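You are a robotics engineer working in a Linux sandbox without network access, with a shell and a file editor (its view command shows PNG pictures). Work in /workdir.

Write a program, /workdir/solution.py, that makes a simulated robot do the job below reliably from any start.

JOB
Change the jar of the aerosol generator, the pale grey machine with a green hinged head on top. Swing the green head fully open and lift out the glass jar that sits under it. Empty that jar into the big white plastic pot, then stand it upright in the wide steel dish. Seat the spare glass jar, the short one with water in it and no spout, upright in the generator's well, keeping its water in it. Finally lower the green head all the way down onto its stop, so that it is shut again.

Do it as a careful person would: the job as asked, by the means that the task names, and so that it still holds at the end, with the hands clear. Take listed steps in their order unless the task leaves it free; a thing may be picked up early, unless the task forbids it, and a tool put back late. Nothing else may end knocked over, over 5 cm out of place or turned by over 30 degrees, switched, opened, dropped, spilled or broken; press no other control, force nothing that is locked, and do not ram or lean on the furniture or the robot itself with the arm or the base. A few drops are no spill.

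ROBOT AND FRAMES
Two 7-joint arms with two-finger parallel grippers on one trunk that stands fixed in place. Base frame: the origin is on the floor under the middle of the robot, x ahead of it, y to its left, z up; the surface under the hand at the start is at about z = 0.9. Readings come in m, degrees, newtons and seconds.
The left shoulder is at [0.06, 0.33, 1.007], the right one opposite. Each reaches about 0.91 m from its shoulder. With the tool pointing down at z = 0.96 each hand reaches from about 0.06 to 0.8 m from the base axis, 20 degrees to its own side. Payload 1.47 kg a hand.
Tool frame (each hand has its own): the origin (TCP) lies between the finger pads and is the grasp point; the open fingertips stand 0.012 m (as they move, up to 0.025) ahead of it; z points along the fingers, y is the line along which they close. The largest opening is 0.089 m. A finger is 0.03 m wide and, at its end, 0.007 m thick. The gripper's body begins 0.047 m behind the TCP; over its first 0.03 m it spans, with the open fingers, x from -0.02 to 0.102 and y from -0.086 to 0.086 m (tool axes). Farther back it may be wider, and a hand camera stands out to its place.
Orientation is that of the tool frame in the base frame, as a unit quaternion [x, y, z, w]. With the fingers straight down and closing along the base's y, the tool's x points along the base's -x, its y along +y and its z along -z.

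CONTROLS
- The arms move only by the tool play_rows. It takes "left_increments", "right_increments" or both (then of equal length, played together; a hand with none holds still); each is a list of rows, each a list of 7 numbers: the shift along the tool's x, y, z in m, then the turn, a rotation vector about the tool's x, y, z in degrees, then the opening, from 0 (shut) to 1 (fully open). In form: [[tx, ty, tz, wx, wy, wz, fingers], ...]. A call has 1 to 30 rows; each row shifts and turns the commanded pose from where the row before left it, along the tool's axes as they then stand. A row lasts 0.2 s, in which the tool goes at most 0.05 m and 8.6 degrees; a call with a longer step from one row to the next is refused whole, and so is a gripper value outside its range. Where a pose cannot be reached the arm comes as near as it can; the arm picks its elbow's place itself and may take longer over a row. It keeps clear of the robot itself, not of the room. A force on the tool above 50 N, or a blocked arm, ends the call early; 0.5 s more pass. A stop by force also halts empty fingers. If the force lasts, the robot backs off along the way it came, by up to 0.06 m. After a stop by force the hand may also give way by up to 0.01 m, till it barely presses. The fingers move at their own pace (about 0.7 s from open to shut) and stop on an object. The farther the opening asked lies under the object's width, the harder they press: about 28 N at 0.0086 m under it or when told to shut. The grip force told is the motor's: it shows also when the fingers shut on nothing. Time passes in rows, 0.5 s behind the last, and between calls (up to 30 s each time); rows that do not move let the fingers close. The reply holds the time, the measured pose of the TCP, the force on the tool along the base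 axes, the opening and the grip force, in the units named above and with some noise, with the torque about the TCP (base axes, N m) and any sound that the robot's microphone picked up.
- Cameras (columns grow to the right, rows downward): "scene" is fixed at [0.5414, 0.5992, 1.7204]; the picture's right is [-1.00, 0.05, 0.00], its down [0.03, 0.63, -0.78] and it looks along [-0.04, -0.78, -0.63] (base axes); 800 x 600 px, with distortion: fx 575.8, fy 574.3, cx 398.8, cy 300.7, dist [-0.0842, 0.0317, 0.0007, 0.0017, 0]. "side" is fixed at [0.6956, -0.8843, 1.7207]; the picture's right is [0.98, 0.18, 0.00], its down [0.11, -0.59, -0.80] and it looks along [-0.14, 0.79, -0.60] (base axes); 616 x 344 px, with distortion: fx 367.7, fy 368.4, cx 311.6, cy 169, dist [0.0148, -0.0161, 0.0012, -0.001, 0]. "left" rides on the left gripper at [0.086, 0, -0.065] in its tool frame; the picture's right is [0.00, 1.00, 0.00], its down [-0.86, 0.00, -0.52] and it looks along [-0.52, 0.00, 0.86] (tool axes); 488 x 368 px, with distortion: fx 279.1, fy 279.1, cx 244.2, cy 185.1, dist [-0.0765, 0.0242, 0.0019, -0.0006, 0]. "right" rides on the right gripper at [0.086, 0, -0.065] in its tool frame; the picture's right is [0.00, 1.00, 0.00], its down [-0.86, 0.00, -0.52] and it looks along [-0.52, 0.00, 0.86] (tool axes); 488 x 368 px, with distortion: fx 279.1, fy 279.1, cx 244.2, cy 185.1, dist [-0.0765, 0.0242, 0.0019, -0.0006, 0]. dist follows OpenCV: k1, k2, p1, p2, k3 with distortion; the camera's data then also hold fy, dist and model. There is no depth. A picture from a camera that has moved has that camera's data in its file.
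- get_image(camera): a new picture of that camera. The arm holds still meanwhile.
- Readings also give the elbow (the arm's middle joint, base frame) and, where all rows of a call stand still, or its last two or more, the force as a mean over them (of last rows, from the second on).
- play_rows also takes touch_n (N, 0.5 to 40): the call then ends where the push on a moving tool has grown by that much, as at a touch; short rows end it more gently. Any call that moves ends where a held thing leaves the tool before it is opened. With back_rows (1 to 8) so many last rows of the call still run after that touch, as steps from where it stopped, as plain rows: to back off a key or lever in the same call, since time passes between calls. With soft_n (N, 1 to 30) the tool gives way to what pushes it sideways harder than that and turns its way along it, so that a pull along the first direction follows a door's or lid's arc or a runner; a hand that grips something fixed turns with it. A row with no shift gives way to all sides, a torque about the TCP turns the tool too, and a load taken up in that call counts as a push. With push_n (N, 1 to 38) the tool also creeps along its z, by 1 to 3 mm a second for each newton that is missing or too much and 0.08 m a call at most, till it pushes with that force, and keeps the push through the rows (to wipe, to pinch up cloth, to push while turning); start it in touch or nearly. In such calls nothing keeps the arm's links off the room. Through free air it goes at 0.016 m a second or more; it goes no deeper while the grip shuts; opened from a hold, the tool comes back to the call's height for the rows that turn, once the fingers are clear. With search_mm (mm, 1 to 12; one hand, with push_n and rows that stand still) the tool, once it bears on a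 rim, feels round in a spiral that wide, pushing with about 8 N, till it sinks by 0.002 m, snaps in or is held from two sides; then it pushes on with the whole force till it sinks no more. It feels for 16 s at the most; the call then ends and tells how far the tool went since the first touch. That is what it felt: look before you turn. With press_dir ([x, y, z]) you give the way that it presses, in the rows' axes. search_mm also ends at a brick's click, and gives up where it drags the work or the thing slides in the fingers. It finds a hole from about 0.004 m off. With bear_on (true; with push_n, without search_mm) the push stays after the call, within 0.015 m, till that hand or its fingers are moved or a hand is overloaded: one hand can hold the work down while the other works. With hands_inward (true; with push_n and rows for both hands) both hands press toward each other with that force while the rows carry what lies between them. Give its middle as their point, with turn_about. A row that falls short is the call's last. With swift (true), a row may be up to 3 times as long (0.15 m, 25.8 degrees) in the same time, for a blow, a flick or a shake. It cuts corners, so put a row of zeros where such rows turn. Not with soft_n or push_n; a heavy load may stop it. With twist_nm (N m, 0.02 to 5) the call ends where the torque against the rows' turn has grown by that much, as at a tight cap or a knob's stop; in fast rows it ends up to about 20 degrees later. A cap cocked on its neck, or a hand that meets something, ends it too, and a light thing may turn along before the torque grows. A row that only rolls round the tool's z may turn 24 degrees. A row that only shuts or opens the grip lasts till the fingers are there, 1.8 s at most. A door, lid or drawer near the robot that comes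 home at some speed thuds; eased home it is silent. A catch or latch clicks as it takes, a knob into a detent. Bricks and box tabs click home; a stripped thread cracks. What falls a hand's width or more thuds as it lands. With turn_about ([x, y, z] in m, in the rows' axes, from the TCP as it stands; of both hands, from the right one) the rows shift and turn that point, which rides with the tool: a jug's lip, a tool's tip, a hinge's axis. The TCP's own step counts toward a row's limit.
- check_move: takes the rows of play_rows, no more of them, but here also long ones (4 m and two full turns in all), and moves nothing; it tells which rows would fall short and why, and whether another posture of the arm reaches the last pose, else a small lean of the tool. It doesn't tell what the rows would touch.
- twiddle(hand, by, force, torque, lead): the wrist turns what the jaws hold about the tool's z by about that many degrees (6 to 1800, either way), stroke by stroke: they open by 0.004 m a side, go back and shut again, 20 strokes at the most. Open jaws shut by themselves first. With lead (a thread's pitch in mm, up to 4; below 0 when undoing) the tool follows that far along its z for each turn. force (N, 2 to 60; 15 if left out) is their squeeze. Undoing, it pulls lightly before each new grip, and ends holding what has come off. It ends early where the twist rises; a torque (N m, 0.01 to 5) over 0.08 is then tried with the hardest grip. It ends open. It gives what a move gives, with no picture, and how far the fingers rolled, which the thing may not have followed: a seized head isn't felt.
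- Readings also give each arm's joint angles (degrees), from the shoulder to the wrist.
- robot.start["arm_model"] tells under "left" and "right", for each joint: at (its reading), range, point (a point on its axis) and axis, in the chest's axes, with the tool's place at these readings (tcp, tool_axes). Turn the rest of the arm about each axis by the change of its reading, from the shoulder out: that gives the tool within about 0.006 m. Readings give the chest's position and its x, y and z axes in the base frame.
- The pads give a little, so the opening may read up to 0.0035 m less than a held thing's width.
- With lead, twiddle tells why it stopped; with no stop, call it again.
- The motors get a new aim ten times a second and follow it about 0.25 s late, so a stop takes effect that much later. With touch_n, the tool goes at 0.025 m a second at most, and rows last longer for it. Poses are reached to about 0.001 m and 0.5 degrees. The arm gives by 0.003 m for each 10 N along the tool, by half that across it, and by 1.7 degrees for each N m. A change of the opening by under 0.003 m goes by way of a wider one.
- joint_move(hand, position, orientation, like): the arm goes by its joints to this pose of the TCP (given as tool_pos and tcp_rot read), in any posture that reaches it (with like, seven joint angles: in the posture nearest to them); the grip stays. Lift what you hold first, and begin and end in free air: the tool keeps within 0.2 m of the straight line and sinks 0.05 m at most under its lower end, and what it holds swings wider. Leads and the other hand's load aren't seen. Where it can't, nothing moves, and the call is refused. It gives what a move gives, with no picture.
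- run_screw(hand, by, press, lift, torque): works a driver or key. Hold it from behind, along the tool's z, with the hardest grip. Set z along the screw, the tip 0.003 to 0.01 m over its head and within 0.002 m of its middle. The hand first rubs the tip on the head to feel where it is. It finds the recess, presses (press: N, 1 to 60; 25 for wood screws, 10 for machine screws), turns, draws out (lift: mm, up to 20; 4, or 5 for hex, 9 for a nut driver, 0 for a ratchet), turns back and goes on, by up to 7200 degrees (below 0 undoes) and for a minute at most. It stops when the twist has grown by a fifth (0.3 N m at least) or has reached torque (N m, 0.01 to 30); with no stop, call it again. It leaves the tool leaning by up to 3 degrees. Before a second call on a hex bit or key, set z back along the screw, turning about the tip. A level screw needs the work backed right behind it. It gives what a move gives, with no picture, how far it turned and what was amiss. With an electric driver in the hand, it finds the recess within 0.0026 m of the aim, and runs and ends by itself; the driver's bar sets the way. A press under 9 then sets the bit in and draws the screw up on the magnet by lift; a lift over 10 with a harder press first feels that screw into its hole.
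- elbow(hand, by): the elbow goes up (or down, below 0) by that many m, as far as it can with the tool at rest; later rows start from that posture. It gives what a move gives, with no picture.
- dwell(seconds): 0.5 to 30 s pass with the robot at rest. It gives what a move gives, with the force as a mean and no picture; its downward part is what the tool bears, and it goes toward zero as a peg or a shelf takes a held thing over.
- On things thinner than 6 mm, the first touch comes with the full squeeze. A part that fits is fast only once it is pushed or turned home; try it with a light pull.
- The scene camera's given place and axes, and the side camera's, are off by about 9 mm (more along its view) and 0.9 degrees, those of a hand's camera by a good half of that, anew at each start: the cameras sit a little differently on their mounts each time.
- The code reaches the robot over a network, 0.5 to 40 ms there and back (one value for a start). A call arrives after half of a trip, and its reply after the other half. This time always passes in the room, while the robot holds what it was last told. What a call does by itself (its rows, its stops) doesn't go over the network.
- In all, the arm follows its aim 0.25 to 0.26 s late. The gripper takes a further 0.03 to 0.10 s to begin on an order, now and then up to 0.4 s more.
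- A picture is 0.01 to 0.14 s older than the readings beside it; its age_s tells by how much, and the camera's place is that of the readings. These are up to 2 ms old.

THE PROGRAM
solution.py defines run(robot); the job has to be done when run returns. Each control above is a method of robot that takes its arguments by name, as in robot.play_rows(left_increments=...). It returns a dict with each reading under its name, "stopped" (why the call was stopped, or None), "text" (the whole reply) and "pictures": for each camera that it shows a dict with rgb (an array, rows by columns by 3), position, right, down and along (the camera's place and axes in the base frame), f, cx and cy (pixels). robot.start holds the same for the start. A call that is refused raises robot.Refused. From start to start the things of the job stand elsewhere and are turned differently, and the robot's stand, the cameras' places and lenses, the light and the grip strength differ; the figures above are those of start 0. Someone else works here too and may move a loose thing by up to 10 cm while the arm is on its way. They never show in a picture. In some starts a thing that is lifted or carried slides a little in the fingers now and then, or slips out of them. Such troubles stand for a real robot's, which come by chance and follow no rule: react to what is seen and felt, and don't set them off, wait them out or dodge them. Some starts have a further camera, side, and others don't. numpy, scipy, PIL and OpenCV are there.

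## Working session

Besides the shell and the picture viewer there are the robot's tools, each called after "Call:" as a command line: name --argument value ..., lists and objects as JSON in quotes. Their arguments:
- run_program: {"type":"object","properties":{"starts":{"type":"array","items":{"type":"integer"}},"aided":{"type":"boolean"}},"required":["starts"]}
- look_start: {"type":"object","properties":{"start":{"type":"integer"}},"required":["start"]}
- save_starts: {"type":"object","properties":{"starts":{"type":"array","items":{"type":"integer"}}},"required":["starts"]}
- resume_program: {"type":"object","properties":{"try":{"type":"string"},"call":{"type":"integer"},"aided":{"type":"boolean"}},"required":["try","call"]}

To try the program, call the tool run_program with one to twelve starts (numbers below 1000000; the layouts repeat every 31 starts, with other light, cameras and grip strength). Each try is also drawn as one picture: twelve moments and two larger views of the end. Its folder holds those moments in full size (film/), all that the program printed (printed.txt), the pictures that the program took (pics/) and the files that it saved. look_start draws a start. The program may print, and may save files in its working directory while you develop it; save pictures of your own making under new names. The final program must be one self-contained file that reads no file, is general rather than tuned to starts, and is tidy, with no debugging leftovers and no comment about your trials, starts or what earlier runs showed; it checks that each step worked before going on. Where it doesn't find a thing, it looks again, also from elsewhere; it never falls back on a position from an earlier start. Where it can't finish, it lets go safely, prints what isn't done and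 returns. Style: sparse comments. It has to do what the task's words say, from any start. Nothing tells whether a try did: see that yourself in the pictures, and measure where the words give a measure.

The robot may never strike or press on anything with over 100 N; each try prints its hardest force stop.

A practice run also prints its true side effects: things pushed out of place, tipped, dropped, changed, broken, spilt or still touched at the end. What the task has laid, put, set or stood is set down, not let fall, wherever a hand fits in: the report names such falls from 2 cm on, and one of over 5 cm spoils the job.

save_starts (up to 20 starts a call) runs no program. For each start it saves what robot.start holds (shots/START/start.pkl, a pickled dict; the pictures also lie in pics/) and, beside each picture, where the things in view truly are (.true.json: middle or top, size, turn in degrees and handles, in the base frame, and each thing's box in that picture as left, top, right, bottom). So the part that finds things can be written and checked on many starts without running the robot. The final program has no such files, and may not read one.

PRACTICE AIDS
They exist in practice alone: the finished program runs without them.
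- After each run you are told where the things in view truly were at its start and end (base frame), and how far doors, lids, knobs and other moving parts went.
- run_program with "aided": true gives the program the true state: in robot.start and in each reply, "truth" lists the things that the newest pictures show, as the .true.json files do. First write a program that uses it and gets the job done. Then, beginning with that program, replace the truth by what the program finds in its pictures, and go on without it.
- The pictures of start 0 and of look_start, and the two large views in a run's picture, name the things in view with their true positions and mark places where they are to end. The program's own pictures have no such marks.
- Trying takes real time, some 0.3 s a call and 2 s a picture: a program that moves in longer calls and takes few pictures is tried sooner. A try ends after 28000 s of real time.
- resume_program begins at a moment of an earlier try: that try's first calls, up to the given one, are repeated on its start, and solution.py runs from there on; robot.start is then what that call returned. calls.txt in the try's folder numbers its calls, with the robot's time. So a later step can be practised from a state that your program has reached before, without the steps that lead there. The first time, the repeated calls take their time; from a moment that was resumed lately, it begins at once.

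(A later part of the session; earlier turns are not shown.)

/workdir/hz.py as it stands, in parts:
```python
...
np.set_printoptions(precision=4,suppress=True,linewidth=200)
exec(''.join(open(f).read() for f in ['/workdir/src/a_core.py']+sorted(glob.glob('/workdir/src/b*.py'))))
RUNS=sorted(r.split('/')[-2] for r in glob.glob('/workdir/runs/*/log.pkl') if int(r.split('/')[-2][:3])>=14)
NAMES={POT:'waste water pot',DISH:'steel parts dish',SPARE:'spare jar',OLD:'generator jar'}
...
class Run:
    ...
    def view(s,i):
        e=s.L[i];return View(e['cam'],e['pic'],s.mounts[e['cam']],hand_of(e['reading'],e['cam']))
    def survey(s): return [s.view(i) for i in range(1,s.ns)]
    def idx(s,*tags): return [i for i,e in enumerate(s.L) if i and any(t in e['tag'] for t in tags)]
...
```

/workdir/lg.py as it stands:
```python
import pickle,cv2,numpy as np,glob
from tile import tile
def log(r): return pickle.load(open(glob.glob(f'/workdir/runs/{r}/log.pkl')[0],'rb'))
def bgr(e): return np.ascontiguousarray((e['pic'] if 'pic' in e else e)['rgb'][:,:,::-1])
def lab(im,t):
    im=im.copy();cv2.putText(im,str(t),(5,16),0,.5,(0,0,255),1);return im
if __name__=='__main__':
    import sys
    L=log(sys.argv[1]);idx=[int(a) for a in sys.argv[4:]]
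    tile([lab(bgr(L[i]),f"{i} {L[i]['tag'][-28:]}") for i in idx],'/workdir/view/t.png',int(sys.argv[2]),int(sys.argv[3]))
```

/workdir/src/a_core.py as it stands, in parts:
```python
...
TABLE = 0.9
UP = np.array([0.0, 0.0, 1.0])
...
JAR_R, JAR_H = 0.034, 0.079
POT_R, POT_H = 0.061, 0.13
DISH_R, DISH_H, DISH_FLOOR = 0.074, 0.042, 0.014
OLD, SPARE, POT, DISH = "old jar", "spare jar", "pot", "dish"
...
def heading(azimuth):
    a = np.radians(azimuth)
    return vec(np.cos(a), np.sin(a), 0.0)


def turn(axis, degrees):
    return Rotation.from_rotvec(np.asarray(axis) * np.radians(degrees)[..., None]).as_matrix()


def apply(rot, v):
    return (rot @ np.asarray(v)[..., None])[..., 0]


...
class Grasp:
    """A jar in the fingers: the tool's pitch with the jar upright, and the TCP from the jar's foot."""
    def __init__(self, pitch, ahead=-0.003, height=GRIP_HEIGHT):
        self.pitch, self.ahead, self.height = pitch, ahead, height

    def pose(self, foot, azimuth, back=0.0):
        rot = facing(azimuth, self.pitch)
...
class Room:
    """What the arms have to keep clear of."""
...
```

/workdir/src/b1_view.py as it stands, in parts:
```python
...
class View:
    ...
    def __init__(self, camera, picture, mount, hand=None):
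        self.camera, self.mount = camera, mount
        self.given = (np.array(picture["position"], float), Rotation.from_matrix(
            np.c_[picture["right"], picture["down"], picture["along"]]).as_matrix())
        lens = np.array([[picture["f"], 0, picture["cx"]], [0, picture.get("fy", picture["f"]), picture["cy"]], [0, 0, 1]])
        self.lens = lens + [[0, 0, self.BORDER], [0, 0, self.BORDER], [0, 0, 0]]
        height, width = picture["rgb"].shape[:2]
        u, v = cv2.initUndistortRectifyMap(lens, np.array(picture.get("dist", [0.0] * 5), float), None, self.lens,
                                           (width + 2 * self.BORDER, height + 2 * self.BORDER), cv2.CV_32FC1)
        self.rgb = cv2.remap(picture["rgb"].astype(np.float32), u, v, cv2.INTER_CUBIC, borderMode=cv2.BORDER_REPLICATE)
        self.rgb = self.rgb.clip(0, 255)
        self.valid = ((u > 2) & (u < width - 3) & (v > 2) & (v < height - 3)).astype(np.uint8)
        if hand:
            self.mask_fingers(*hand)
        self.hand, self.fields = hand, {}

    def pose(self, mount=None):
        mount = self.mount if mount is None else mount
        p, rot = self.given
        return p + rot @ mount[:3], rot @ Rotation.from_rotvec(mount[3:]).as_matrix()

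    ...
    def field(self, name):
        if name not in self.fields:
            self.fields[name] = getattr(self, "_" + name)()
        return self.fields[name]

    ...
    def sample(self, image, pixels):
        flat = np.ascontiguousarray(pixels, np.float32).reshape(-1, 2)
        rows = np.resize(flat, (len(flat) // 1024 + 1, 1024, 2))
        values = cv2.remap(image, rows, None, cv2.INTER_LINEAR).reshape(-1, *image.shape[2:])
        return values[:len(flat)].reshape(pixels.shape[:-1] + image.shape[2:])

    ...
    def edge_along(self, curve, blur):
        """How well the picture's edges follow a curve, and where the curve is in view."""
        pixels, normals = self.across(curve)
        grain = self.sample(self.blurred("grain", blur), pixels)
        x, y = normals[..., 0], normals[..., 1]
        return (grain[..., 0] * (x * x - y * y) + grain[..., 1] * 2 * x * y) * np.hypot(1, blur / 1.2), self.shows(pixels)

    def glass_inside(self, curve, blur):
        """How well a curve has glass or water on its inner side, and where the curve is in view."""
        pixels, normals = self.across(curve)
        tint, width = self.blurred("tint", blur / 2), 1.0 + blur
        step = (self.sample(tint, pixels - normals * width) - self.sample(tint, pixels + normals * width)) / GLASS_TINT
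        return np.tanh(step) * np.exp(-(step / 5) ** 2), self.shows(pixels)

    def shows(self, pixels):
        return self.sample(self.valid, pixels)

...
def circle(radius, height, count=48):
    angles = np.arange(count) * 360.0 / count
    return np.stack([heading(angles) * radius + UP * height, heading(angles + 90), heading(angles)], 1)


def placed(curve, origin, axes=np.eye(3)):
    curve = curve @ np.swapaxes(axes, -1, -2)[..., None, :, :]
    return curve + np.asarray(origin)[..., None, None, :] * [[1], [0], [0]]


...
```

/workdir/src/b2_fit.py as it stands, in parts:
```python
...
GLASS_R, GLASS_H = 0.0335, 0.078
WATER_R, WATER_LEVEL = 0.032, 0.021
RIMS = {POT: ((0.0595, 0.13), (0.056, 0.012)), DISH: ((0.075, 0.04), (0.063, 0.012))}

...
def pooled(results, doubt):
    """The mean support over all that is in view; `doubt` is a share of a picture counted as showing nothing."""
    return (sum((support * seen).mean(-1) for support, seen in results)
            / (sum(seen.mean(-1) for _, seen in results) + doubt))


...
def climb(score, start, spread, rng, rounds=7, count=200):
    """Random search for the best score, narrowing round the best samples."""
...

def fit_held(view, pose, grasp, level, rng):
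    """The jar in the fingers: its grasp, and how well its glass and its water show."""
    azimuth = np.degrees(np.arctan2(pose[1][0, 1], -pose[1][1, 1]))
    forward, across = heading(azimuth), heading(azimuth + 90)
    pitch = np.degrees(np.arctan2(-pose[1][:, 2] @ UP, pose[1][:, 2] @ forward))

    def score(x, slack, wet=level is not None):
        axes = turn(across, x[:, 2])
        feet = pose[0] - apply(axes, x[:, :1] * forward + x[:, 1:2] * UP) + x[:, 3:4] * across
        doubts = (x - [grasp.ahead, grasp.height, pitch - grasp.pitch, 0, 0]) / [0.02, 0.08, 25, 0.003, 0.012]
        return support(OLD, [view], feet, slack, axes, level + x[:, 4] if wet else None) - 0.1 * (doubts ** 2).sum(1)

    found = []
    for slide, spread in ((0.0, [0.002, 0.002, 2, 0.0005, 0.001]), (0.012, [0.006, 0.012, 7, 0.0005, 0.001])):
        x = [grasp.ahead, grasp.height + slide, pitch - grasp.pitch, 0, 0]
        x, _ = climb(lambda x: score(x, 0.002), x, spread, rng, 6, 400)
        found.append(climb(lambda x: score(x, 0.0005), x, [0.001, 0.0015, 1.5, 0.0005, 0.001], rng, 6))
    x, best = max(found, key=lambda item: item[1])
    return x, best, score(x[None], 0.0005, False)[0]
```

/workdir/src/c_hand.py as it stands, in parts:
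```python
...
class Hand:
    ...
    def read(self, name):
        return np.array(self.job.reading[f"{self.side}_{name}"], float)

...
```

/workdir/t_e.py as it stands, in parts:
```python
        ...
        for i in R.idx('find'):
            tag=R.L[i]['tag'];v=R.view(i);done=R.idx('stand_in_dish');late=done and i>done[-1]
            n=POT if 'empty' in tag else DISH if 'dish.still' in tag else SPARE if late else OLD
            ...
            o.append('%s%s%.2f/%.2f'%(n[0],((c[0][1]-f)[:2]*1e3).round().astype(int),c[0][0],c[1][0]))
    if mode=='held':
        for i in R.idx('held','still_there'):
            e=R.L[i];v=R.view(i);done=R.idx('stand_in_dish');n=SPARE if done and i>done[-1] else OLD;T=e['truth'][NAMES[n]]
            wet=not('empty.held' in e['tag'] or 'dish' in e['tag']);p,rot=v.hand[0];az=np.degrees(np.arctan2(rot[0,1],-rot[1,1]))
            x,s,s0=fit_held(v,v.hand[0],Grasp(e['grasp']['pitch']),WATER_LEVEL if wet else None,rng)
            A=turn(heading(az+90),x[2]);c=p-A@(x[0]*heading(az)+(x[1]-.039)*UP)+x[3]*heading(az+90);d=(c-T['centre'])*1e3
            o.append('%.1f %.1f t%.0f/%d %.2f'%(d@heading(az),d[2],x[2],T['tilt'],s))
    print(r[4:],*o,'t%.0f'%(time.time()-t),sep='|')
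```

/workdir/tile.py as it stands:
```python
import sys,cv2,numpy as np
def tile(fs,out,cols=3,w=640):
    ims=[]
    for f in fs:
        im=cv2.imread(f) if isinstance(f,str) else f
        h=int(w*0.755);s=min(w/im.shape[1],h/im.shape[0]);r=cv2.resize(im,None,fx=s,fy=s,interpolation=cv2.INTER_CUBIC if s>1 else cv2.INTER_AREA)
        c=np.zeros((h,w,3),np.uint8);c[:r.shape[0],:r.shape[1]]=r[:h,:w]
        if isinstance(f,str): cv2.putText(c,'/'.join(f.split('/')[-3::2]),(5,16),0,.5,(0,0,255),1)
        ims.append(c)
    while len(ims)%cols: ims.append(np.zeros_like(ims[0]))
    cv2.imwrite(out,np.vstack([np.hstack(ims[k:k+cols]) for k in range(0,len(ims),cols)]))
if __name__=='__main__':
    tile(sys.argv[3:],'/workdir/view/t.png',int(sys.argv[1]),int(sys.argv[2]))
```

```bash
cd /workdir; python t_e.py find | sed 's/  */ /g'; python t_e.py held | sed 's/  */ /g'
```

```text
start12|o[1 1]0.47/0.13|o[1 0]0.51/0.13|p[-2 -1]0.34/0.11|p[-38 2]0.16/0.09|d[-2 -1]0.39/0.07|d[-2 0]0.33/0.14|o[-2 -2]0.61/0.20|s[-1 2]0.62/0.09|s[-1 1]0.63/0.07|s[0 1]0.48/0.14|t1
start22|o[ 0 -1]0.52/0.18|o[-1 0]0.56/0.19|p[0 0]0.28/0.11|p[21 11]0.15/0.12|d[0 0]0.36/0.08|d[-3 3]0.27/0.09|o[ 0 -2]0.63/0.28|s[-1 0]0.60/0.16|s[-1 0]0.60/0.11|s[2 1]0.55/0.24|t1
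start13|o[2 0]0.40/0.13|o[ 1 -1]0.45/0.13|t0
start27|o[1 0]0.47/0.21|o[0 0]0.53/0.15|t0
start29|o[2 1]0.46/0.14|o[1 1]0.46/0.12|p[0 0]0.27/0.16|p[0 0]0.33/0.12|d[1 1]0.43/0.12|d[0 2]0.35/0.18|o[2 4]0.55/0.15|s[1 2]0.63/0.21|s[0 0]0.60/0.15|s[1 0]0.46/0.13|t1
start4|o[0 0]0.51/0.15|o[0 0]0.52/0.15|p[0 1]0.26/0.12|p[0 0]0.26/0.13|d[0 0]0.33/0.09|d[-48 81]0.19/0.19|o[1 1]0.60/0.19|s[0 1]0.63/0.32|s[-1 0]0.62/0.15|s[ 0 -1]0.50/0.16|t1
start6|o[ 1 -1]0.52/0.18|o[0 0]0.51/0.18|p[0 0]0.29/0.13|p[14 -1]0.13/0.08|d[0 0]0.40/0.07|d[1 0]0.29/0.07|o[ 0 -2]0.62/0.18|s[0 0]0.63/0.12|s[0 0]0.64/0.10|s[2 1]0.51/0.18|t1
start9|o[1 1]0.52/0.16|o[0 1]0.52/0.14|p[-2 1]0.36/0.11|p[ 35 -21]0.18/0.12|d[-3 0]0.39/0.08|d[-3 1]0.29/0.17|o[-2 -1]0.59/0.16|s[-1 0]0.61/0.25|s[-1 0]0.61/0.14|s[ 1 -1]0.47/0.19|t1
start13|o[2 0]0.41/0.12|o[3 0]0.41/0.12|p[1 2]0.28/0.15|p[-15 12]0.16/0.08|d[ 1 -1]0.35/0.16|d[0 2]0.20/0.12|o[0 0]0.53/0.19|s[1 1]0.62/0.15|s[2 2]0.62/0.07|s[ 2 -1]0.42/0.12|t1
start27|o[1 0]0.48/0.16|o[0 0]0.52/0.20|p[0 1]0.28/0.12|p[-1 1]0.17/0.12|d[1 1]0.41/0.08|d[2 2]0.32/0.11|o[0 1]0.45/0.16|s[0 2]0.62/0.23|s[0 2]0.61/0.19|s[2 1]0.50/0.12|t1
start32|o[1 1]0.50/0.19|o[0 0]0.53/0.11|p[0 1]0.37/0.13|p[0 1]0.25/0.15|d[1 0]0.43/0.09|d[-1 0]0.30/0.21|o[1 1]0.60/0.17|s[0 0]0.61/0.10|s[0 0]0.61/0.15|s[ 1 -1]0.51/0.13|t1
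start33|o[1 0]0.48/0.15|o[0 0]0.54/0.12|p[0 0]0.31/0.15|p[-11 -12]0.15/0.11|d[ 1 -1]0.34/0.09|d[ 0 -2]0.28/0.14|o[1 0]0.62/0.16|s[-1 -1]0.63/0.16|s[-1 -2]0.63/0.05|s[ 0 -1]0.47/0.16|t1
start36|o[3 0]0.43/0.13|o[ 1 -1]0.48/0.11|p[0 0]0.26/0.13|p[1 0]0.25/0.10|d[2 0]0.37/0.13|d[1 0]0.29/0.18|o[2 0]0.61/0.20|s[1 0]0.61/0.26|s[1 0]0.62/0.22|s[0 0]0.47/0.14|t1
start38|o[2 0]0.52/0.15|o[1 1]0.47/0.18|p[0 2]0.33/0.14|p[-52 -1]0.14/0.14|d[1 0]0.42/0.08|d[0 1]0.34/0.18|o[0 1]0.62/0.14|s[0 1]0.62/0.07|s[0 2]0.63/0.06|s[1 1]0.47/0.19|t1
start39|o[1 0]0.48/0.16|o[0 0]0.50/0.14|p[-1 0]0.38/0.16|p[-1 -1]0.27/0.11|d[-1 -2]0.47/0.08|d[ 0 -1]0.34/0.22|o[-1 0]0.46/0.27|s[0 0]0.63/0.20|s[ 0 -1]0.63/0.20|s[-1 0]0.47/0.17|t1
start41|o[2 0]0.43/0.14|o[1 1]0.43/0.16|p[0 0]0.27/0.12|p[0 1]0.28/0.10|d[0 0]0.42/0.08|d[0 0]0.28/0.10|o[ 1 -2]0.61/0.25|s[0 0]0.60/0.12|s[-1 0]0.62/0.15|s[1 0]0.43/0.15|t1
start12|-0.1 -0.6 t2/0 0.49|0.5 -1.6 t2/0 0.49|1.1 0.4 t1/0 0.48|0.2 1.6 t-1/0 0.48|1.9 -2.5 t3/0 0.33|1.1 1.2 t1/0 0.35|1.0 -0.2 t1/0 0.35|0.9 -0.6 t1/0 0.49|1.8 -1.5 t2/0 0.49|1.4 -3.5 t4/0 0.48|0.9 -3.3 t4/0 0.50|t2
start22|0.6 -1.0 t2/0 0.51|-0.4 0.5 t-0/0 0.50|0.1 -0.4 t1/0 0.51|-0.3 -0.0 t1/0 0.51|-0.5 -0.6 t5/0 0.39|-1.1 1.1 t1/0 0.38|-0.1 -1.9 t7/0 0.40|0.4 0.2 t1/0 0.52|-2.7 7.9 t-5/0 0.48|-3.2 8.8 t-5/0 0.47|0.9 -2.6 t2/1 0.51|t2
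start13|0.7 0.7 t0/0 0.49|1.0 0.2 t1/0 0.48|t0
start27|0.9 -1.4 t2/0 0.48|t0
start29|-0.1 2.4 t-1/0 0.52|0.3 0.5 t1/0 0.49|0.2 0.2 t2/0 0.51|-0.6 1.9 t0/0 0.51|-0.3 1.7 t3/0 0.42|1.2 2.3 t1/0 0.43|-0.4 1.2 t6/0 0.43|1.9 -1.6 t6/0 0.55|-0.4 1.4 t2/0 0.41|2.2 -3.0 t6/0 0.50|2.4 -2.7 t7/0 0.54|t2
start4|0.8 -2.6 t5/0 0.53|1.7 -2.2 t5/0 0.53|1.3 -3.2 t5/0 0.56|2.3 -3.1 t6/0 0.54|-1.1 1.8 t2/0 0.44|-1.4 0.5 t2/0 0.40|-1.9 1.1 t1/0 0.40|1.6 -3.8 t6/0 0.54|2.6 -3.3 t8/0 0.49|2.0 -4.7 t7/0 0.52|1.7 -4.4 t7/0 0.57|t2
start6|0.4 -0.6 t2/0 0.47|-0.3 1.4 t0/0 0.47|0.9 -1.9 t3/0 0.49|-0.3 -0.4 t1/0 0.49|-1.2 -2.5 t6/4 0.37|-1.2 -4.7 t6/6 0.36|-0.4 -6.4 t1/8 0.35|0.5 -1.2 t3/0 0.49|0.8 -2.7 t7/0 0.48|0.2 0.8 t-2/0 0.47|1.0 -2.4 t5/1 0.49|t2
start9|-0.2 1.0 t1/0 0.50|-0.6 0.6 t1/0 0.48|1.3 2.1 t3/1 0.34|0.3 1.7 t1/1 0.47|-0.5 -1.2 t6/0 0.36|0.3 1.9 t1/1 0.34|1.0 0.1 t1/1 0.34|0.4 -0.1 t2/0 0.49|-0.0 -0.7 t3/0 0.48|0.4 -2.1 t4/0 0.47|0.3 -2.3 t4/0 0.47|t2
start13|1.0 0.5 t1/0 0.51|0.2 0.7 t0/0 0.48|-1.4 -1.3 t-1/3 0.49|-0.7 -0.4 t-1/3 0.50|-4.9 2.4 t2/4 0.36|-5.3 1.6 t2/6 0.26|-5.7 3.0 t2/5 0.30|-1.8 -1.5 t3/0 0.52|0.0 -5.4 t9/0 0.48|1.2 -1.1 t2/0 0.48|3.0 -5.9 t9/0 0.51|t2
start27|0.0 0.5 t0/0 0.49|0.3 -0.9 t1/0 0.49|-0.6 -0.7 t1/0 0.46|-1.0 0.6 t-1/0 0.47|-1.0 1.2 t-0/0 0.37|-1.9 -1.3 t2/0 0.36|1.9 -6.2 t-2/0 0.35|-0.6 -3.5 t4/0 0.51|-0.2 -5.3 t4/0 0.45|0.8 -5.5 t6/0 0.46|1.1 -5.9 t6/0 0.45|t2
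start32|0.1 -0.0 t1/0 0.46|0.7 -1.9 t3/0 0.45|3.2 -4.1 t-1/0 0.40|-0.9 -1.2 t2/0 0.46|0.5 -0.7 t-0/0 0.31|-0.3 0.6 t1/0 0.35|0.7 -1.2 t-1/0 0.35|0.2 -0.5 t2/0 0.50|0.2 0.9 t-2/0 0.50|0.4 -0.3 t-0/1 0.49|0.6 -2.4 t2/1 0.50|t2
start33|0.0 -0.4 t2/0 0.50|0.0 -0.5 t2/0 0.49|1.3 -0.8 t2/0 0.49|0.6 -0.4 t1/0 0.50|1.4 -2.1 t9/0 0.43|-0.7 -1.6 t6/0 0.42|-1.1 -0.4 t6/0 0.42|-0.1 -1.0 t2/0 0.50|-0.5 -2.2 t4/0 0.49|0.4 -2.8 t5/0 0.48|1.4 -3.8 t5/0 0.50|t2
start36|2.3 -4.1 t7/0 0.52|-1.4 1.9 t-0/0 0.47|-0.9 2.9 t-1/0 0.49|0.2 0.6 t-1/0 0.52|-1.6 2.0 t4/0 0.33|-2.6 1.9 t3/0 0.40|-2.1 0.9 t4/0 0.40|1.4 -3.9 t4/0 0.52|1.4 -4.4 t5/0 0.55|2.3 -3.8 t5/0 0.55|2.6 -3.7 t6/0 0.56|t2
start38|1.1 -0.2 t2/0 0.50|0.6 -0.5 t2/0 0.51|-1.3 -0.4 t2/1 0.52|-1.3 0.2 t1/1 0.52|-0.6 -1.9 t5/0 0.41|-0.8 -2.5 t6/0 0.40|-0.9 -3.5 t9/0 0.42|-0.9 -0.9 t3/0 0.52|-0.3 -1.6 t2/2 0.53|1.0 -2.7 t3/1 0.48|1.4 -2.9 t4/1 0.50|t2
start39|0.5 -1.8 t3/0 0.53|-0.4 0.4 t1/0 0.53|-0.4 0.1 t1/0 0.52|-0.3 1.1 t1/0 0.52|-2.3 1.7 t5/0 0.42|-0.4 -0.2 t5/1 0.32|-1.0 3.1 t-2/1 0.34|0.6 -1.3 t4/0 0.52|-0.8 1.1 t-2/0 0.50|0.8 -1.7 t4/0 0.50|0.2 -0.9 t3/0 0.52|t2
start41|-0.2 1.6 t-0/0 0.51|0.3 -0.8 t3/0 0.47|0.1 0.3 t1/0 0.53|-0.5 0.9 t1/0 0.53|0.2 -0.7 t2/0 0.45|-0.2 -0.2 t3/0 0.44|-0.9 1.1 t2/0 0.44|0.4 -0.1 t2/0 0.55|0.2 -0.3 t2/0 0.55|-0.3 0.7 t1/0 0.49|1.7 -4.3 t8/0 0.54|t2
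```

```bash
cd /workdir; cat > t_j3.py <<'E'
from hz import *
rng=np.random.default_rng(0);I=np.eye(3);A=[]
for r in RUNS:
    R=Run(r);done=R.idx('stand_in_dish')
    for i in R.idx('lift.'):
        e=R.L[i];v=R.view(i);n=SPARE if done and i>done[-1] else OLD;T=e['truth'][NAMES[n]]
        if T['tilt']: continue
        v.valid[30:-30,30:-30]=1;f=np.array(T['centre'])-UP*.0393;eye=v.pose()[0]
        def cs(p): return circle(1,0,96)*np.array([[1],[0],[0]])*p[:,0,None,None,None]+circle(1,0,96)*np.array([[0],[1],[1]])
        def sc(p):
            c=placed(cs(p),f+UP*p[:,1:2]);return pooled([v.glass_inside(c,1.)],0)
        def se(p):
            c=placed(cs(p),f+UP*p[:,1:2]);return pooled([v.edge_along(c,1.)],0)
        a,s=climb(sc,[.0335,.078],[.0007,.0015],rng,5,100);b,t=climb(se,a,[.0004,.001],rng,5,100);w,u=climb(sc,[.032,.021],[.0007,.002],rng,5,100)
        A.append([*a*1e3,s,*b*1e3,t,*w*1e3,u,n==SPARE])
A=np.array(A)
for k in(0,1): print(np.median(A[A[:,-1]==k],0).round(2),A[A[:,-1]==k].std(0).round(2))
E
python t_j3.py
```

```text
[34.95 76.41  0.57 35.2  75.76  0.35 33.   19.93  0.8   0.  ] [0.79 1.72 0.11 1.1  2.08 0.07 0.86 3.48 0.03 0.  ]
[35.08 76.3   0.51 34.87 75.64  0.43 33.11 16.95  0.79  1.  ] [1.   2.44 0.12 1.39 3.35 0.08 0.75 3.16 0.1  0.  ]
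```

```bash
cd /workdir; python - <<'E'
s=open('src/b2_fit.py').read()
a=s.index("def fit_held")
s=s[:a]+'''def fit_held(view, pose, grasp, rng, standing):
    """Updates the grasp from the jar's rim and water line; gives how well each of the two shows.

    While the jar is still standing its height is known, and the water's level is measured instead."""
    azimuth = np.degrees(np.arctan2(pose[1][0, 1], -pose[1][1, 1]))
    forward, across = heading(azimuth), heading(azimuth + 90)
    tilt = np.degrees(np.arctan2(-pose[1][:, 2] @ UP, pose[1][:, 2] @ forward)) - grasp.pitch
    start = np.array([grasp.ahead, grasp.height, tilt, 0.0, grasp.level, grasp.rim])

    def parts(x, blur):
        axes = turn(across, x[:, 2])
        feet = pose[0] - apply(axes, x[:, :1] * forward + x[:, 1:2] * UP) + x[:, 3:4] * across
        rim = placed(circle(GLASS_R, 0, 64), feet + axes[..., 2] * x[:, 5:6], axes)
        water = placed(circle(WATER_R, 0, 48), feet + axes[..., 2] * x[:, 4:5])
        return [pooled([(view.glass_inside(curve, blur)[0] + 0.5 * view.edge_along(curve, blur)[0],
                         view.sample(view.framed, view.across(curve)[0]))], 0.05) for curve in (rim, water)]

    def search(origin, spread, blur):
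        def score(steps):
            x = origin + steps * spread
            return sum(parts(x, blur)) - 0.12 * (1 - 1 / (1 + ((x[:, 2] - tilt) / 4) ** 2)) - (x[:, 3] / 0.006) ** 2
        steps, best = climb(score, np.zeros(6), np.ones(6), rng, 6, 300)
        return best, origin + steps * spread

    if standing:
        free, guesses = np.array([1, 0, 0, 1, 1, 1]), [(0.0, [0.003, 0, 0, 0.001, 0.004, 0.002])]
    else:
        free = np.array([1, 1, 1, 1, 0, 0])
        guesses = [(0.0, [0.003, 0.003, 2, 0.0005, 0, 0]), (0.008, [0.005, 0.008, 7, 0.0005, 0, 0]),
                   (0.024, [0.005, 0.008, 4, 0.0005, 0, 0])]
    rough = [search(start + [0, slide, 0, 0, 0, 0], spread, 4.0)[1] for slide, spread in guesses]
    _, x = max((search(x, free * [0.0007, 0.001, 1, 0.0004, 0.0015, 0.001], 1.0) for x in rough), key=lambda r: r[0])
    grasp.ahead, grasp.height, grasp.level, grasp.rim = x[[0, 1, 4, 5]]
    grasp.pitch += tilt - x[2]
    return [part[0] for part in parts(x[None], 1.0)]
'''
open('src/b2_fit.py','w').write(s)
s=open('src/b1_view.py').read()
s=s.replace('''        self.valid = ((u > 2) & (u < width - 3) & (v > 2) & (v < height - 3)).astype(np.uint8)
''','''        self.framed = ((u > 2) & (u < width - 3) & (v > 2) & (v < height - 3)).astype(np.uint8)
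        self.valid = self.framed.copy()
''')
open('src/b1_view.py','w').write(s)
s=open('src/a_core.py').read()
s=s.replace('''        self.pitch, self.ahead, self.height = pitch, ahead, height
''','''        self.pitch, self.ahead, self.height = pitch, ahead, height
        self.level, self.rim = WATER_LEVEL, JAR_H
''').replace("POT_R, POT_H = ","WATER_R, WATER_LEVEL, JAR_FLOOR = 0.032, 0.021, 0.005\nPOT_R, POT_H = ",1)
open('src/a_core.py','w').write(s)
s=open('src/b2_fit.py').read()
s=s.replace("WATER_R, WATER_LEVEL = 0.032, 0.021\n","")
open('src/b2_fit.py','w').write(s)
s=open('t_e.py').read()
a=s.index("    if mode=='held'");b=s.index("    print(r[4:]")
s=s[:a]+'''    if mode=='held':
        prev=''
        for i in R.idx('held','still_there'):
            e=R.L[i];v=R.view(i);done=R.idx('stand_in_dish');n=SPARE if done and i>done[-1] else OLD;T=e['truth'][NAMES[n]]
            p,rot=v.hand[0];az=np.degrees(np.arctan2(rot[0,1],-rot[1,1]));first='close_in' in R.L[i-1]['tag']
            if first: G=Grasp(e['grasp']['pitch'],height=e['grasp']['height']);p0=G.pitch
            if 'empty.held' in e['tag']:
                G2=Grasp(G.pitch);vars(G2).update(vars(G));o.append('W%.2f'%fit_held(v,v.hand[0],G2,rng,False)[1]);G.level=JAR_FLOOR
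            a,b=fit_held(v,v.hand[0],G,rng,first);tl=p0-G.pitch
            A=turn(heading(az+90),tl);c=p-A@(G.ahead*heading(az)+(G.height-.0393)*UP);d=(c-T['centre'])*1e3
            o.append(('L%.0f,%.1f '%(G.level*1e3,G.rim*1e3) if first else '')+'%.0f %.0f t%.0f/%d %d,%d'%(d@heading(az),d[2],tl,T['tilt'],a*10,b*10))
'''+s[b:]
open('t_e.py','w').write(s)
E
python t_e.py held | sed 's/  */ /g; s/-0 /0 /g; s/t-0/t0/g'
```

```text
start12|L20,79.8 -1 1 t0/0 7,9|0 0 t-1/0 8,9|1 1 t0/0 7,10|0 0 t-1/0 8,9|W0.20|1 0 t0/0 7,3|1 0 t0/0 8,2|1 0 t0/0 9,2|L22,80.4 0 0 t0/0 7,11|1 0 t0/0 8,10|0 0 t0/0 7,9|0 0 t-1/0 8,8|t3
start22|L19,79.6 -1 0 t0/0 8,9|-1 0 t0/0 8,8|0 0 t0/0 7,8|-1 0 t0/0 7,8|W0.21|-1 1 t0/0 7,2|-1 0 t0/0 8,1|3 1 t-9/0 8,3|L23,81.4 0 -1 t0/0 9,10|-1 -2 t1/0 7,8|-1 -2 t0/0 8,8|-1 -1 t1/1 8,8|t3
start13|L20,79.0 1 1 t0/0 6,9|1 1 t-1/0 6,9|t0
start27|L20,80.2 0 0 t0/0 7,9|t0
start29|L23,79.8 -1 2 t0/0 6,8|0 1 t-2/0 6,9|-1 1 t-1/0 8,10|-1 1 t-1/0 8,10|W0.12|0 1 t0/0 9,4|1 1 t-1/0 7,3|0 1 t-1/0 9,1|L24,82.9 -1 -2 t0/0 8,10|1 -3 t0/0 5,8|0 -3 t-1/0 7,9|0 -3 t-2/0 7,9|t3
start4|L22,79.1 -1 1 t0/0 8,8|0 1 t-1/0 8,9|-1 0 t0/0 7,9|0 0 t0/0 8,9|W0.06|0 0 t0/0 8,4|-1 0 t0/0 8,2|-1 0 t0/0 8,2|L22,80.8 -1 -1 t0/0 9,10|0 -1 t-1/0 6,9|0 -1 t-1/0 8,10|-1 -1 t-1/0 8,8|t2
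start6|L21,79.6 -1 1 t0/0 8,8|0 1 t-1/0 8,9|0 0 t0/0 7,9|-1 0 t0/0 7,9|W0.23|-1 1 t-4/4 8,4|-1 0 t-7/6 8,3|0 0 t-9/8 7,3|L24,81.3 -1 -1 t0/0 9,10|-2 -1 t0/0 9,10|-1 -1 t0/0 8,9|-2 -1 t0/1 8,9|t3
start9|L21,80.5 -1 1 t0/0 8,9|-1 0 t0/0 7,8|0 2 t-1/1 6,9|0 2 t-1/1 6,9|W0.25|-1 0 t0/0 7,4|0 1 t0/1 7,2|0 1 t0/1 8,1|L22,81.9 -1 0 t0/0 9,10|-1 -1 t0/0 8,10|-1 -1 t0/0 7,9|-1 -1 t-1/0 8,8|t2
start13|L21,79.8 1 0 t0/0 6,9|0 1 t-2/0 6,9|-2 0 t-4/3 8,9|-2 1 t-3/3 7,9|W0.03|-2 0 t-4/4 8,4|-2 0 t-6/6 6,5|-2 1 t-6/5 7,3|L22,80.4 -4 0 t0/0 9,10|-3 1 t0/0 7,9|-1 0 t1/0 6,8|-1 0 t1/0 7,8|t3
start27|L22,80.9 -1 -1 t0/0 7,9|0 -1 t-1/0 7,9|-1 -1 t-1/0 8,9|-1 -1 t-1/0 7,9|W0.14|-1 -1 t-1/0 8,4|-3 -1 t0/0 7,2|-3 -2 t0/0 8,3|L20,80.2 -2 0 t0/0 9,9|-2 -1 t0/0 7,9|-1 0 t0/0 8,9|-1 -1 t1/0 8,8|t3
start32|L22,80.3 -1 0 t0/0 7,9|0 0 t-1/0 7,9|-1 0 t0/0 7,9|-2 -1 t1/0 7,9|W0.27|0 -1 t0/0 7,5|0 -1 t0/0 8,2|-1 -1 t0/0 8,2|L24,82.1 -1 -2 t0/0 9,11|0 -2 t-1/0 9,10|-1 -2 t-1/1 8,10|-1 -2 t0/1 8,9|t3
start33|L22,80.9 -1 -1 t0/0 7,9|-1 -1 t0/0 7,9|0 -1 t-1/0 8,8|0 -1 t-1/0 8,9|W0.20|1 -1 t0/0 9,4|-1 -2 t0/0 9,3|-1 -1 t0/0 8,1|L21,79.2 -1 1 t0/0 9,11|-2 0 t0/0 8,10|-2 1 t1/0 7,8|0 0 t0/0 8,9|t3
start36|L24,79.5 -1 0 t0/0 7,8|0 0 t-1/0 6,9|1 0 t-1/0 8,9|0 0 t-1/0 8,10|W0.12|0 -1 t-1/0 7,5|-1 0 t-1/0 8,3|0 -1 t-1/0 8,2|L21,78.4 -1 0 t0/0 8,10|-1 0 t-1/0 7,10|0 0 t-1/0 7,9|0 1 t-1/0 7,9|t3
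start38|L23,80.3 0 0 t0/0 7,8|0 0 t-1/0 8,9|-2 0 t0/1 8,9|-2 0 t-1/1 8,9|W0.03|-2 0 t0/0 7,4|-2 0 t0/0 8,2|-3 0 t0/0 9,3|L20,79.6 -3 1 t0/0 9,10|-2 1 t-1/2 7,10|-1 1 t-1/1 8,9|-2 1 t0/1 8,8|t3
start39|L21,79.5 -1 0 t0/0 7,9|-1 0 t0/0 7,9|-1 0 t-1/0 7,9|-1 1 t0/0 7,9|W0.09|-1 0 t0/0 7,3|-1 1 t0/1 8,2|0 1 t-3/1 8,3|L21,79.8 -1 1 t0/0 8,10|-1 0 t-1/0 7,10|-1 1 t-1/0 7,8|-1 1 t-2/0 7,9|t3
start41|L24,81.9 -1 -1 t0/0 7,8|-1 -2 t-1/0 7,9|-1 -2 t0/0 8,9|-1 -1 t-1/0 9,9|W0.12|-1 -2 t-1/0 9,3|-1 -2 t0/0 9,3|-1 -2 t-1/0 9,3|L21,79.1 -1 2 t0/0 8,10|-1 1 t-1/0 8,10|-1 1 t-2/0 7,9|-1 1 t-2/0 8,8|t3
```

```bash
cd /workdir
cat > t_c.py <<'E'
from hz import *
def sweep(views,step=.0025,dz=.006):
    c=Room.CORNER;nx,ny=int(.9/step),int(1.8/step);zs=np.arange(.012,.33,dz);out=[]
    G=[]
    for v in views:
        g=cv2.GaussianBlur(v.field('dark'),(0,0),.7);g[cv2.erode(v.valid,np.ones((3,3)))==0]=np.nan;G.append(g)
    for z in zs:
        S=np.zeros((nx,ny,2),np.float32);N=np.zeros((nx,ny),np.float32)
        for v,g in zip(views,G):
            p,rot=v.pose()
            if p[2]<TABLE+z+.06: continue
            H=v.lens@rot.T@np.c_[[0,step,0],[step,0,0],c+[step/2,step/2,z]-p]
            w=cv2.warpPerspective(g,H,(ny,nx),flags=cv2.INTER_LINEAR|cv2.WARP_INVERSE_MAP,borderValue=np.nan)
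            gx,gy=(cv2.Sobel(w,cv2.CV_32F,k,1-k,scale=.125) for k in(1,0));ok=np.isfinite(gx+gy)
            gx[~ok]=0;gy[~ok]=0;sq=gx*gx+gy*gy+.012**2
            S[...,0]+=(gx*gx-gy*gy)/sq;S[...,1]+=2*gx*gy/sq;N+=ok
        m=np.hypot(S[...,0],S[...,1])/(N+1.0);out.append(cv2.GaussianBlur(m,(0,0),1.2))
    return zs,np.array(out),N
if __name__=='__main__':
  ims=[]
  for r in sys.argv[1:]:
    R=Run(r);V=R.survey()+[v for v in R.start() if v.camera!='scene'];t=time.time();zs,M,N=sweep(V);print(time.time()-t)
    best=M.max(0);h=zs[M.argmax(0)]
    col=cv2.applyColorMap((h/.3*255).clip(0,255).astype(np.uint8),cv2.COLORMAP_TURBO);im=(col*((best-.25)/.2).clip(0,1)[...,None]).astype(np.uint8)
    ims.append(cv2.resize(im[::-1,::-1],None,fx=1.35,fy=1.35))
  cv2.imwrite('view/t.png',np.vstack([np.hstack(ims[:2]),np.hstack(ims[2:])]))
E
python t_c.py 016_start32 016_start33 016_start41 016_start27
```

```text
1.9867870807647705
2.0385055541992188
1.6114938259124756
1.7100727558135986
```

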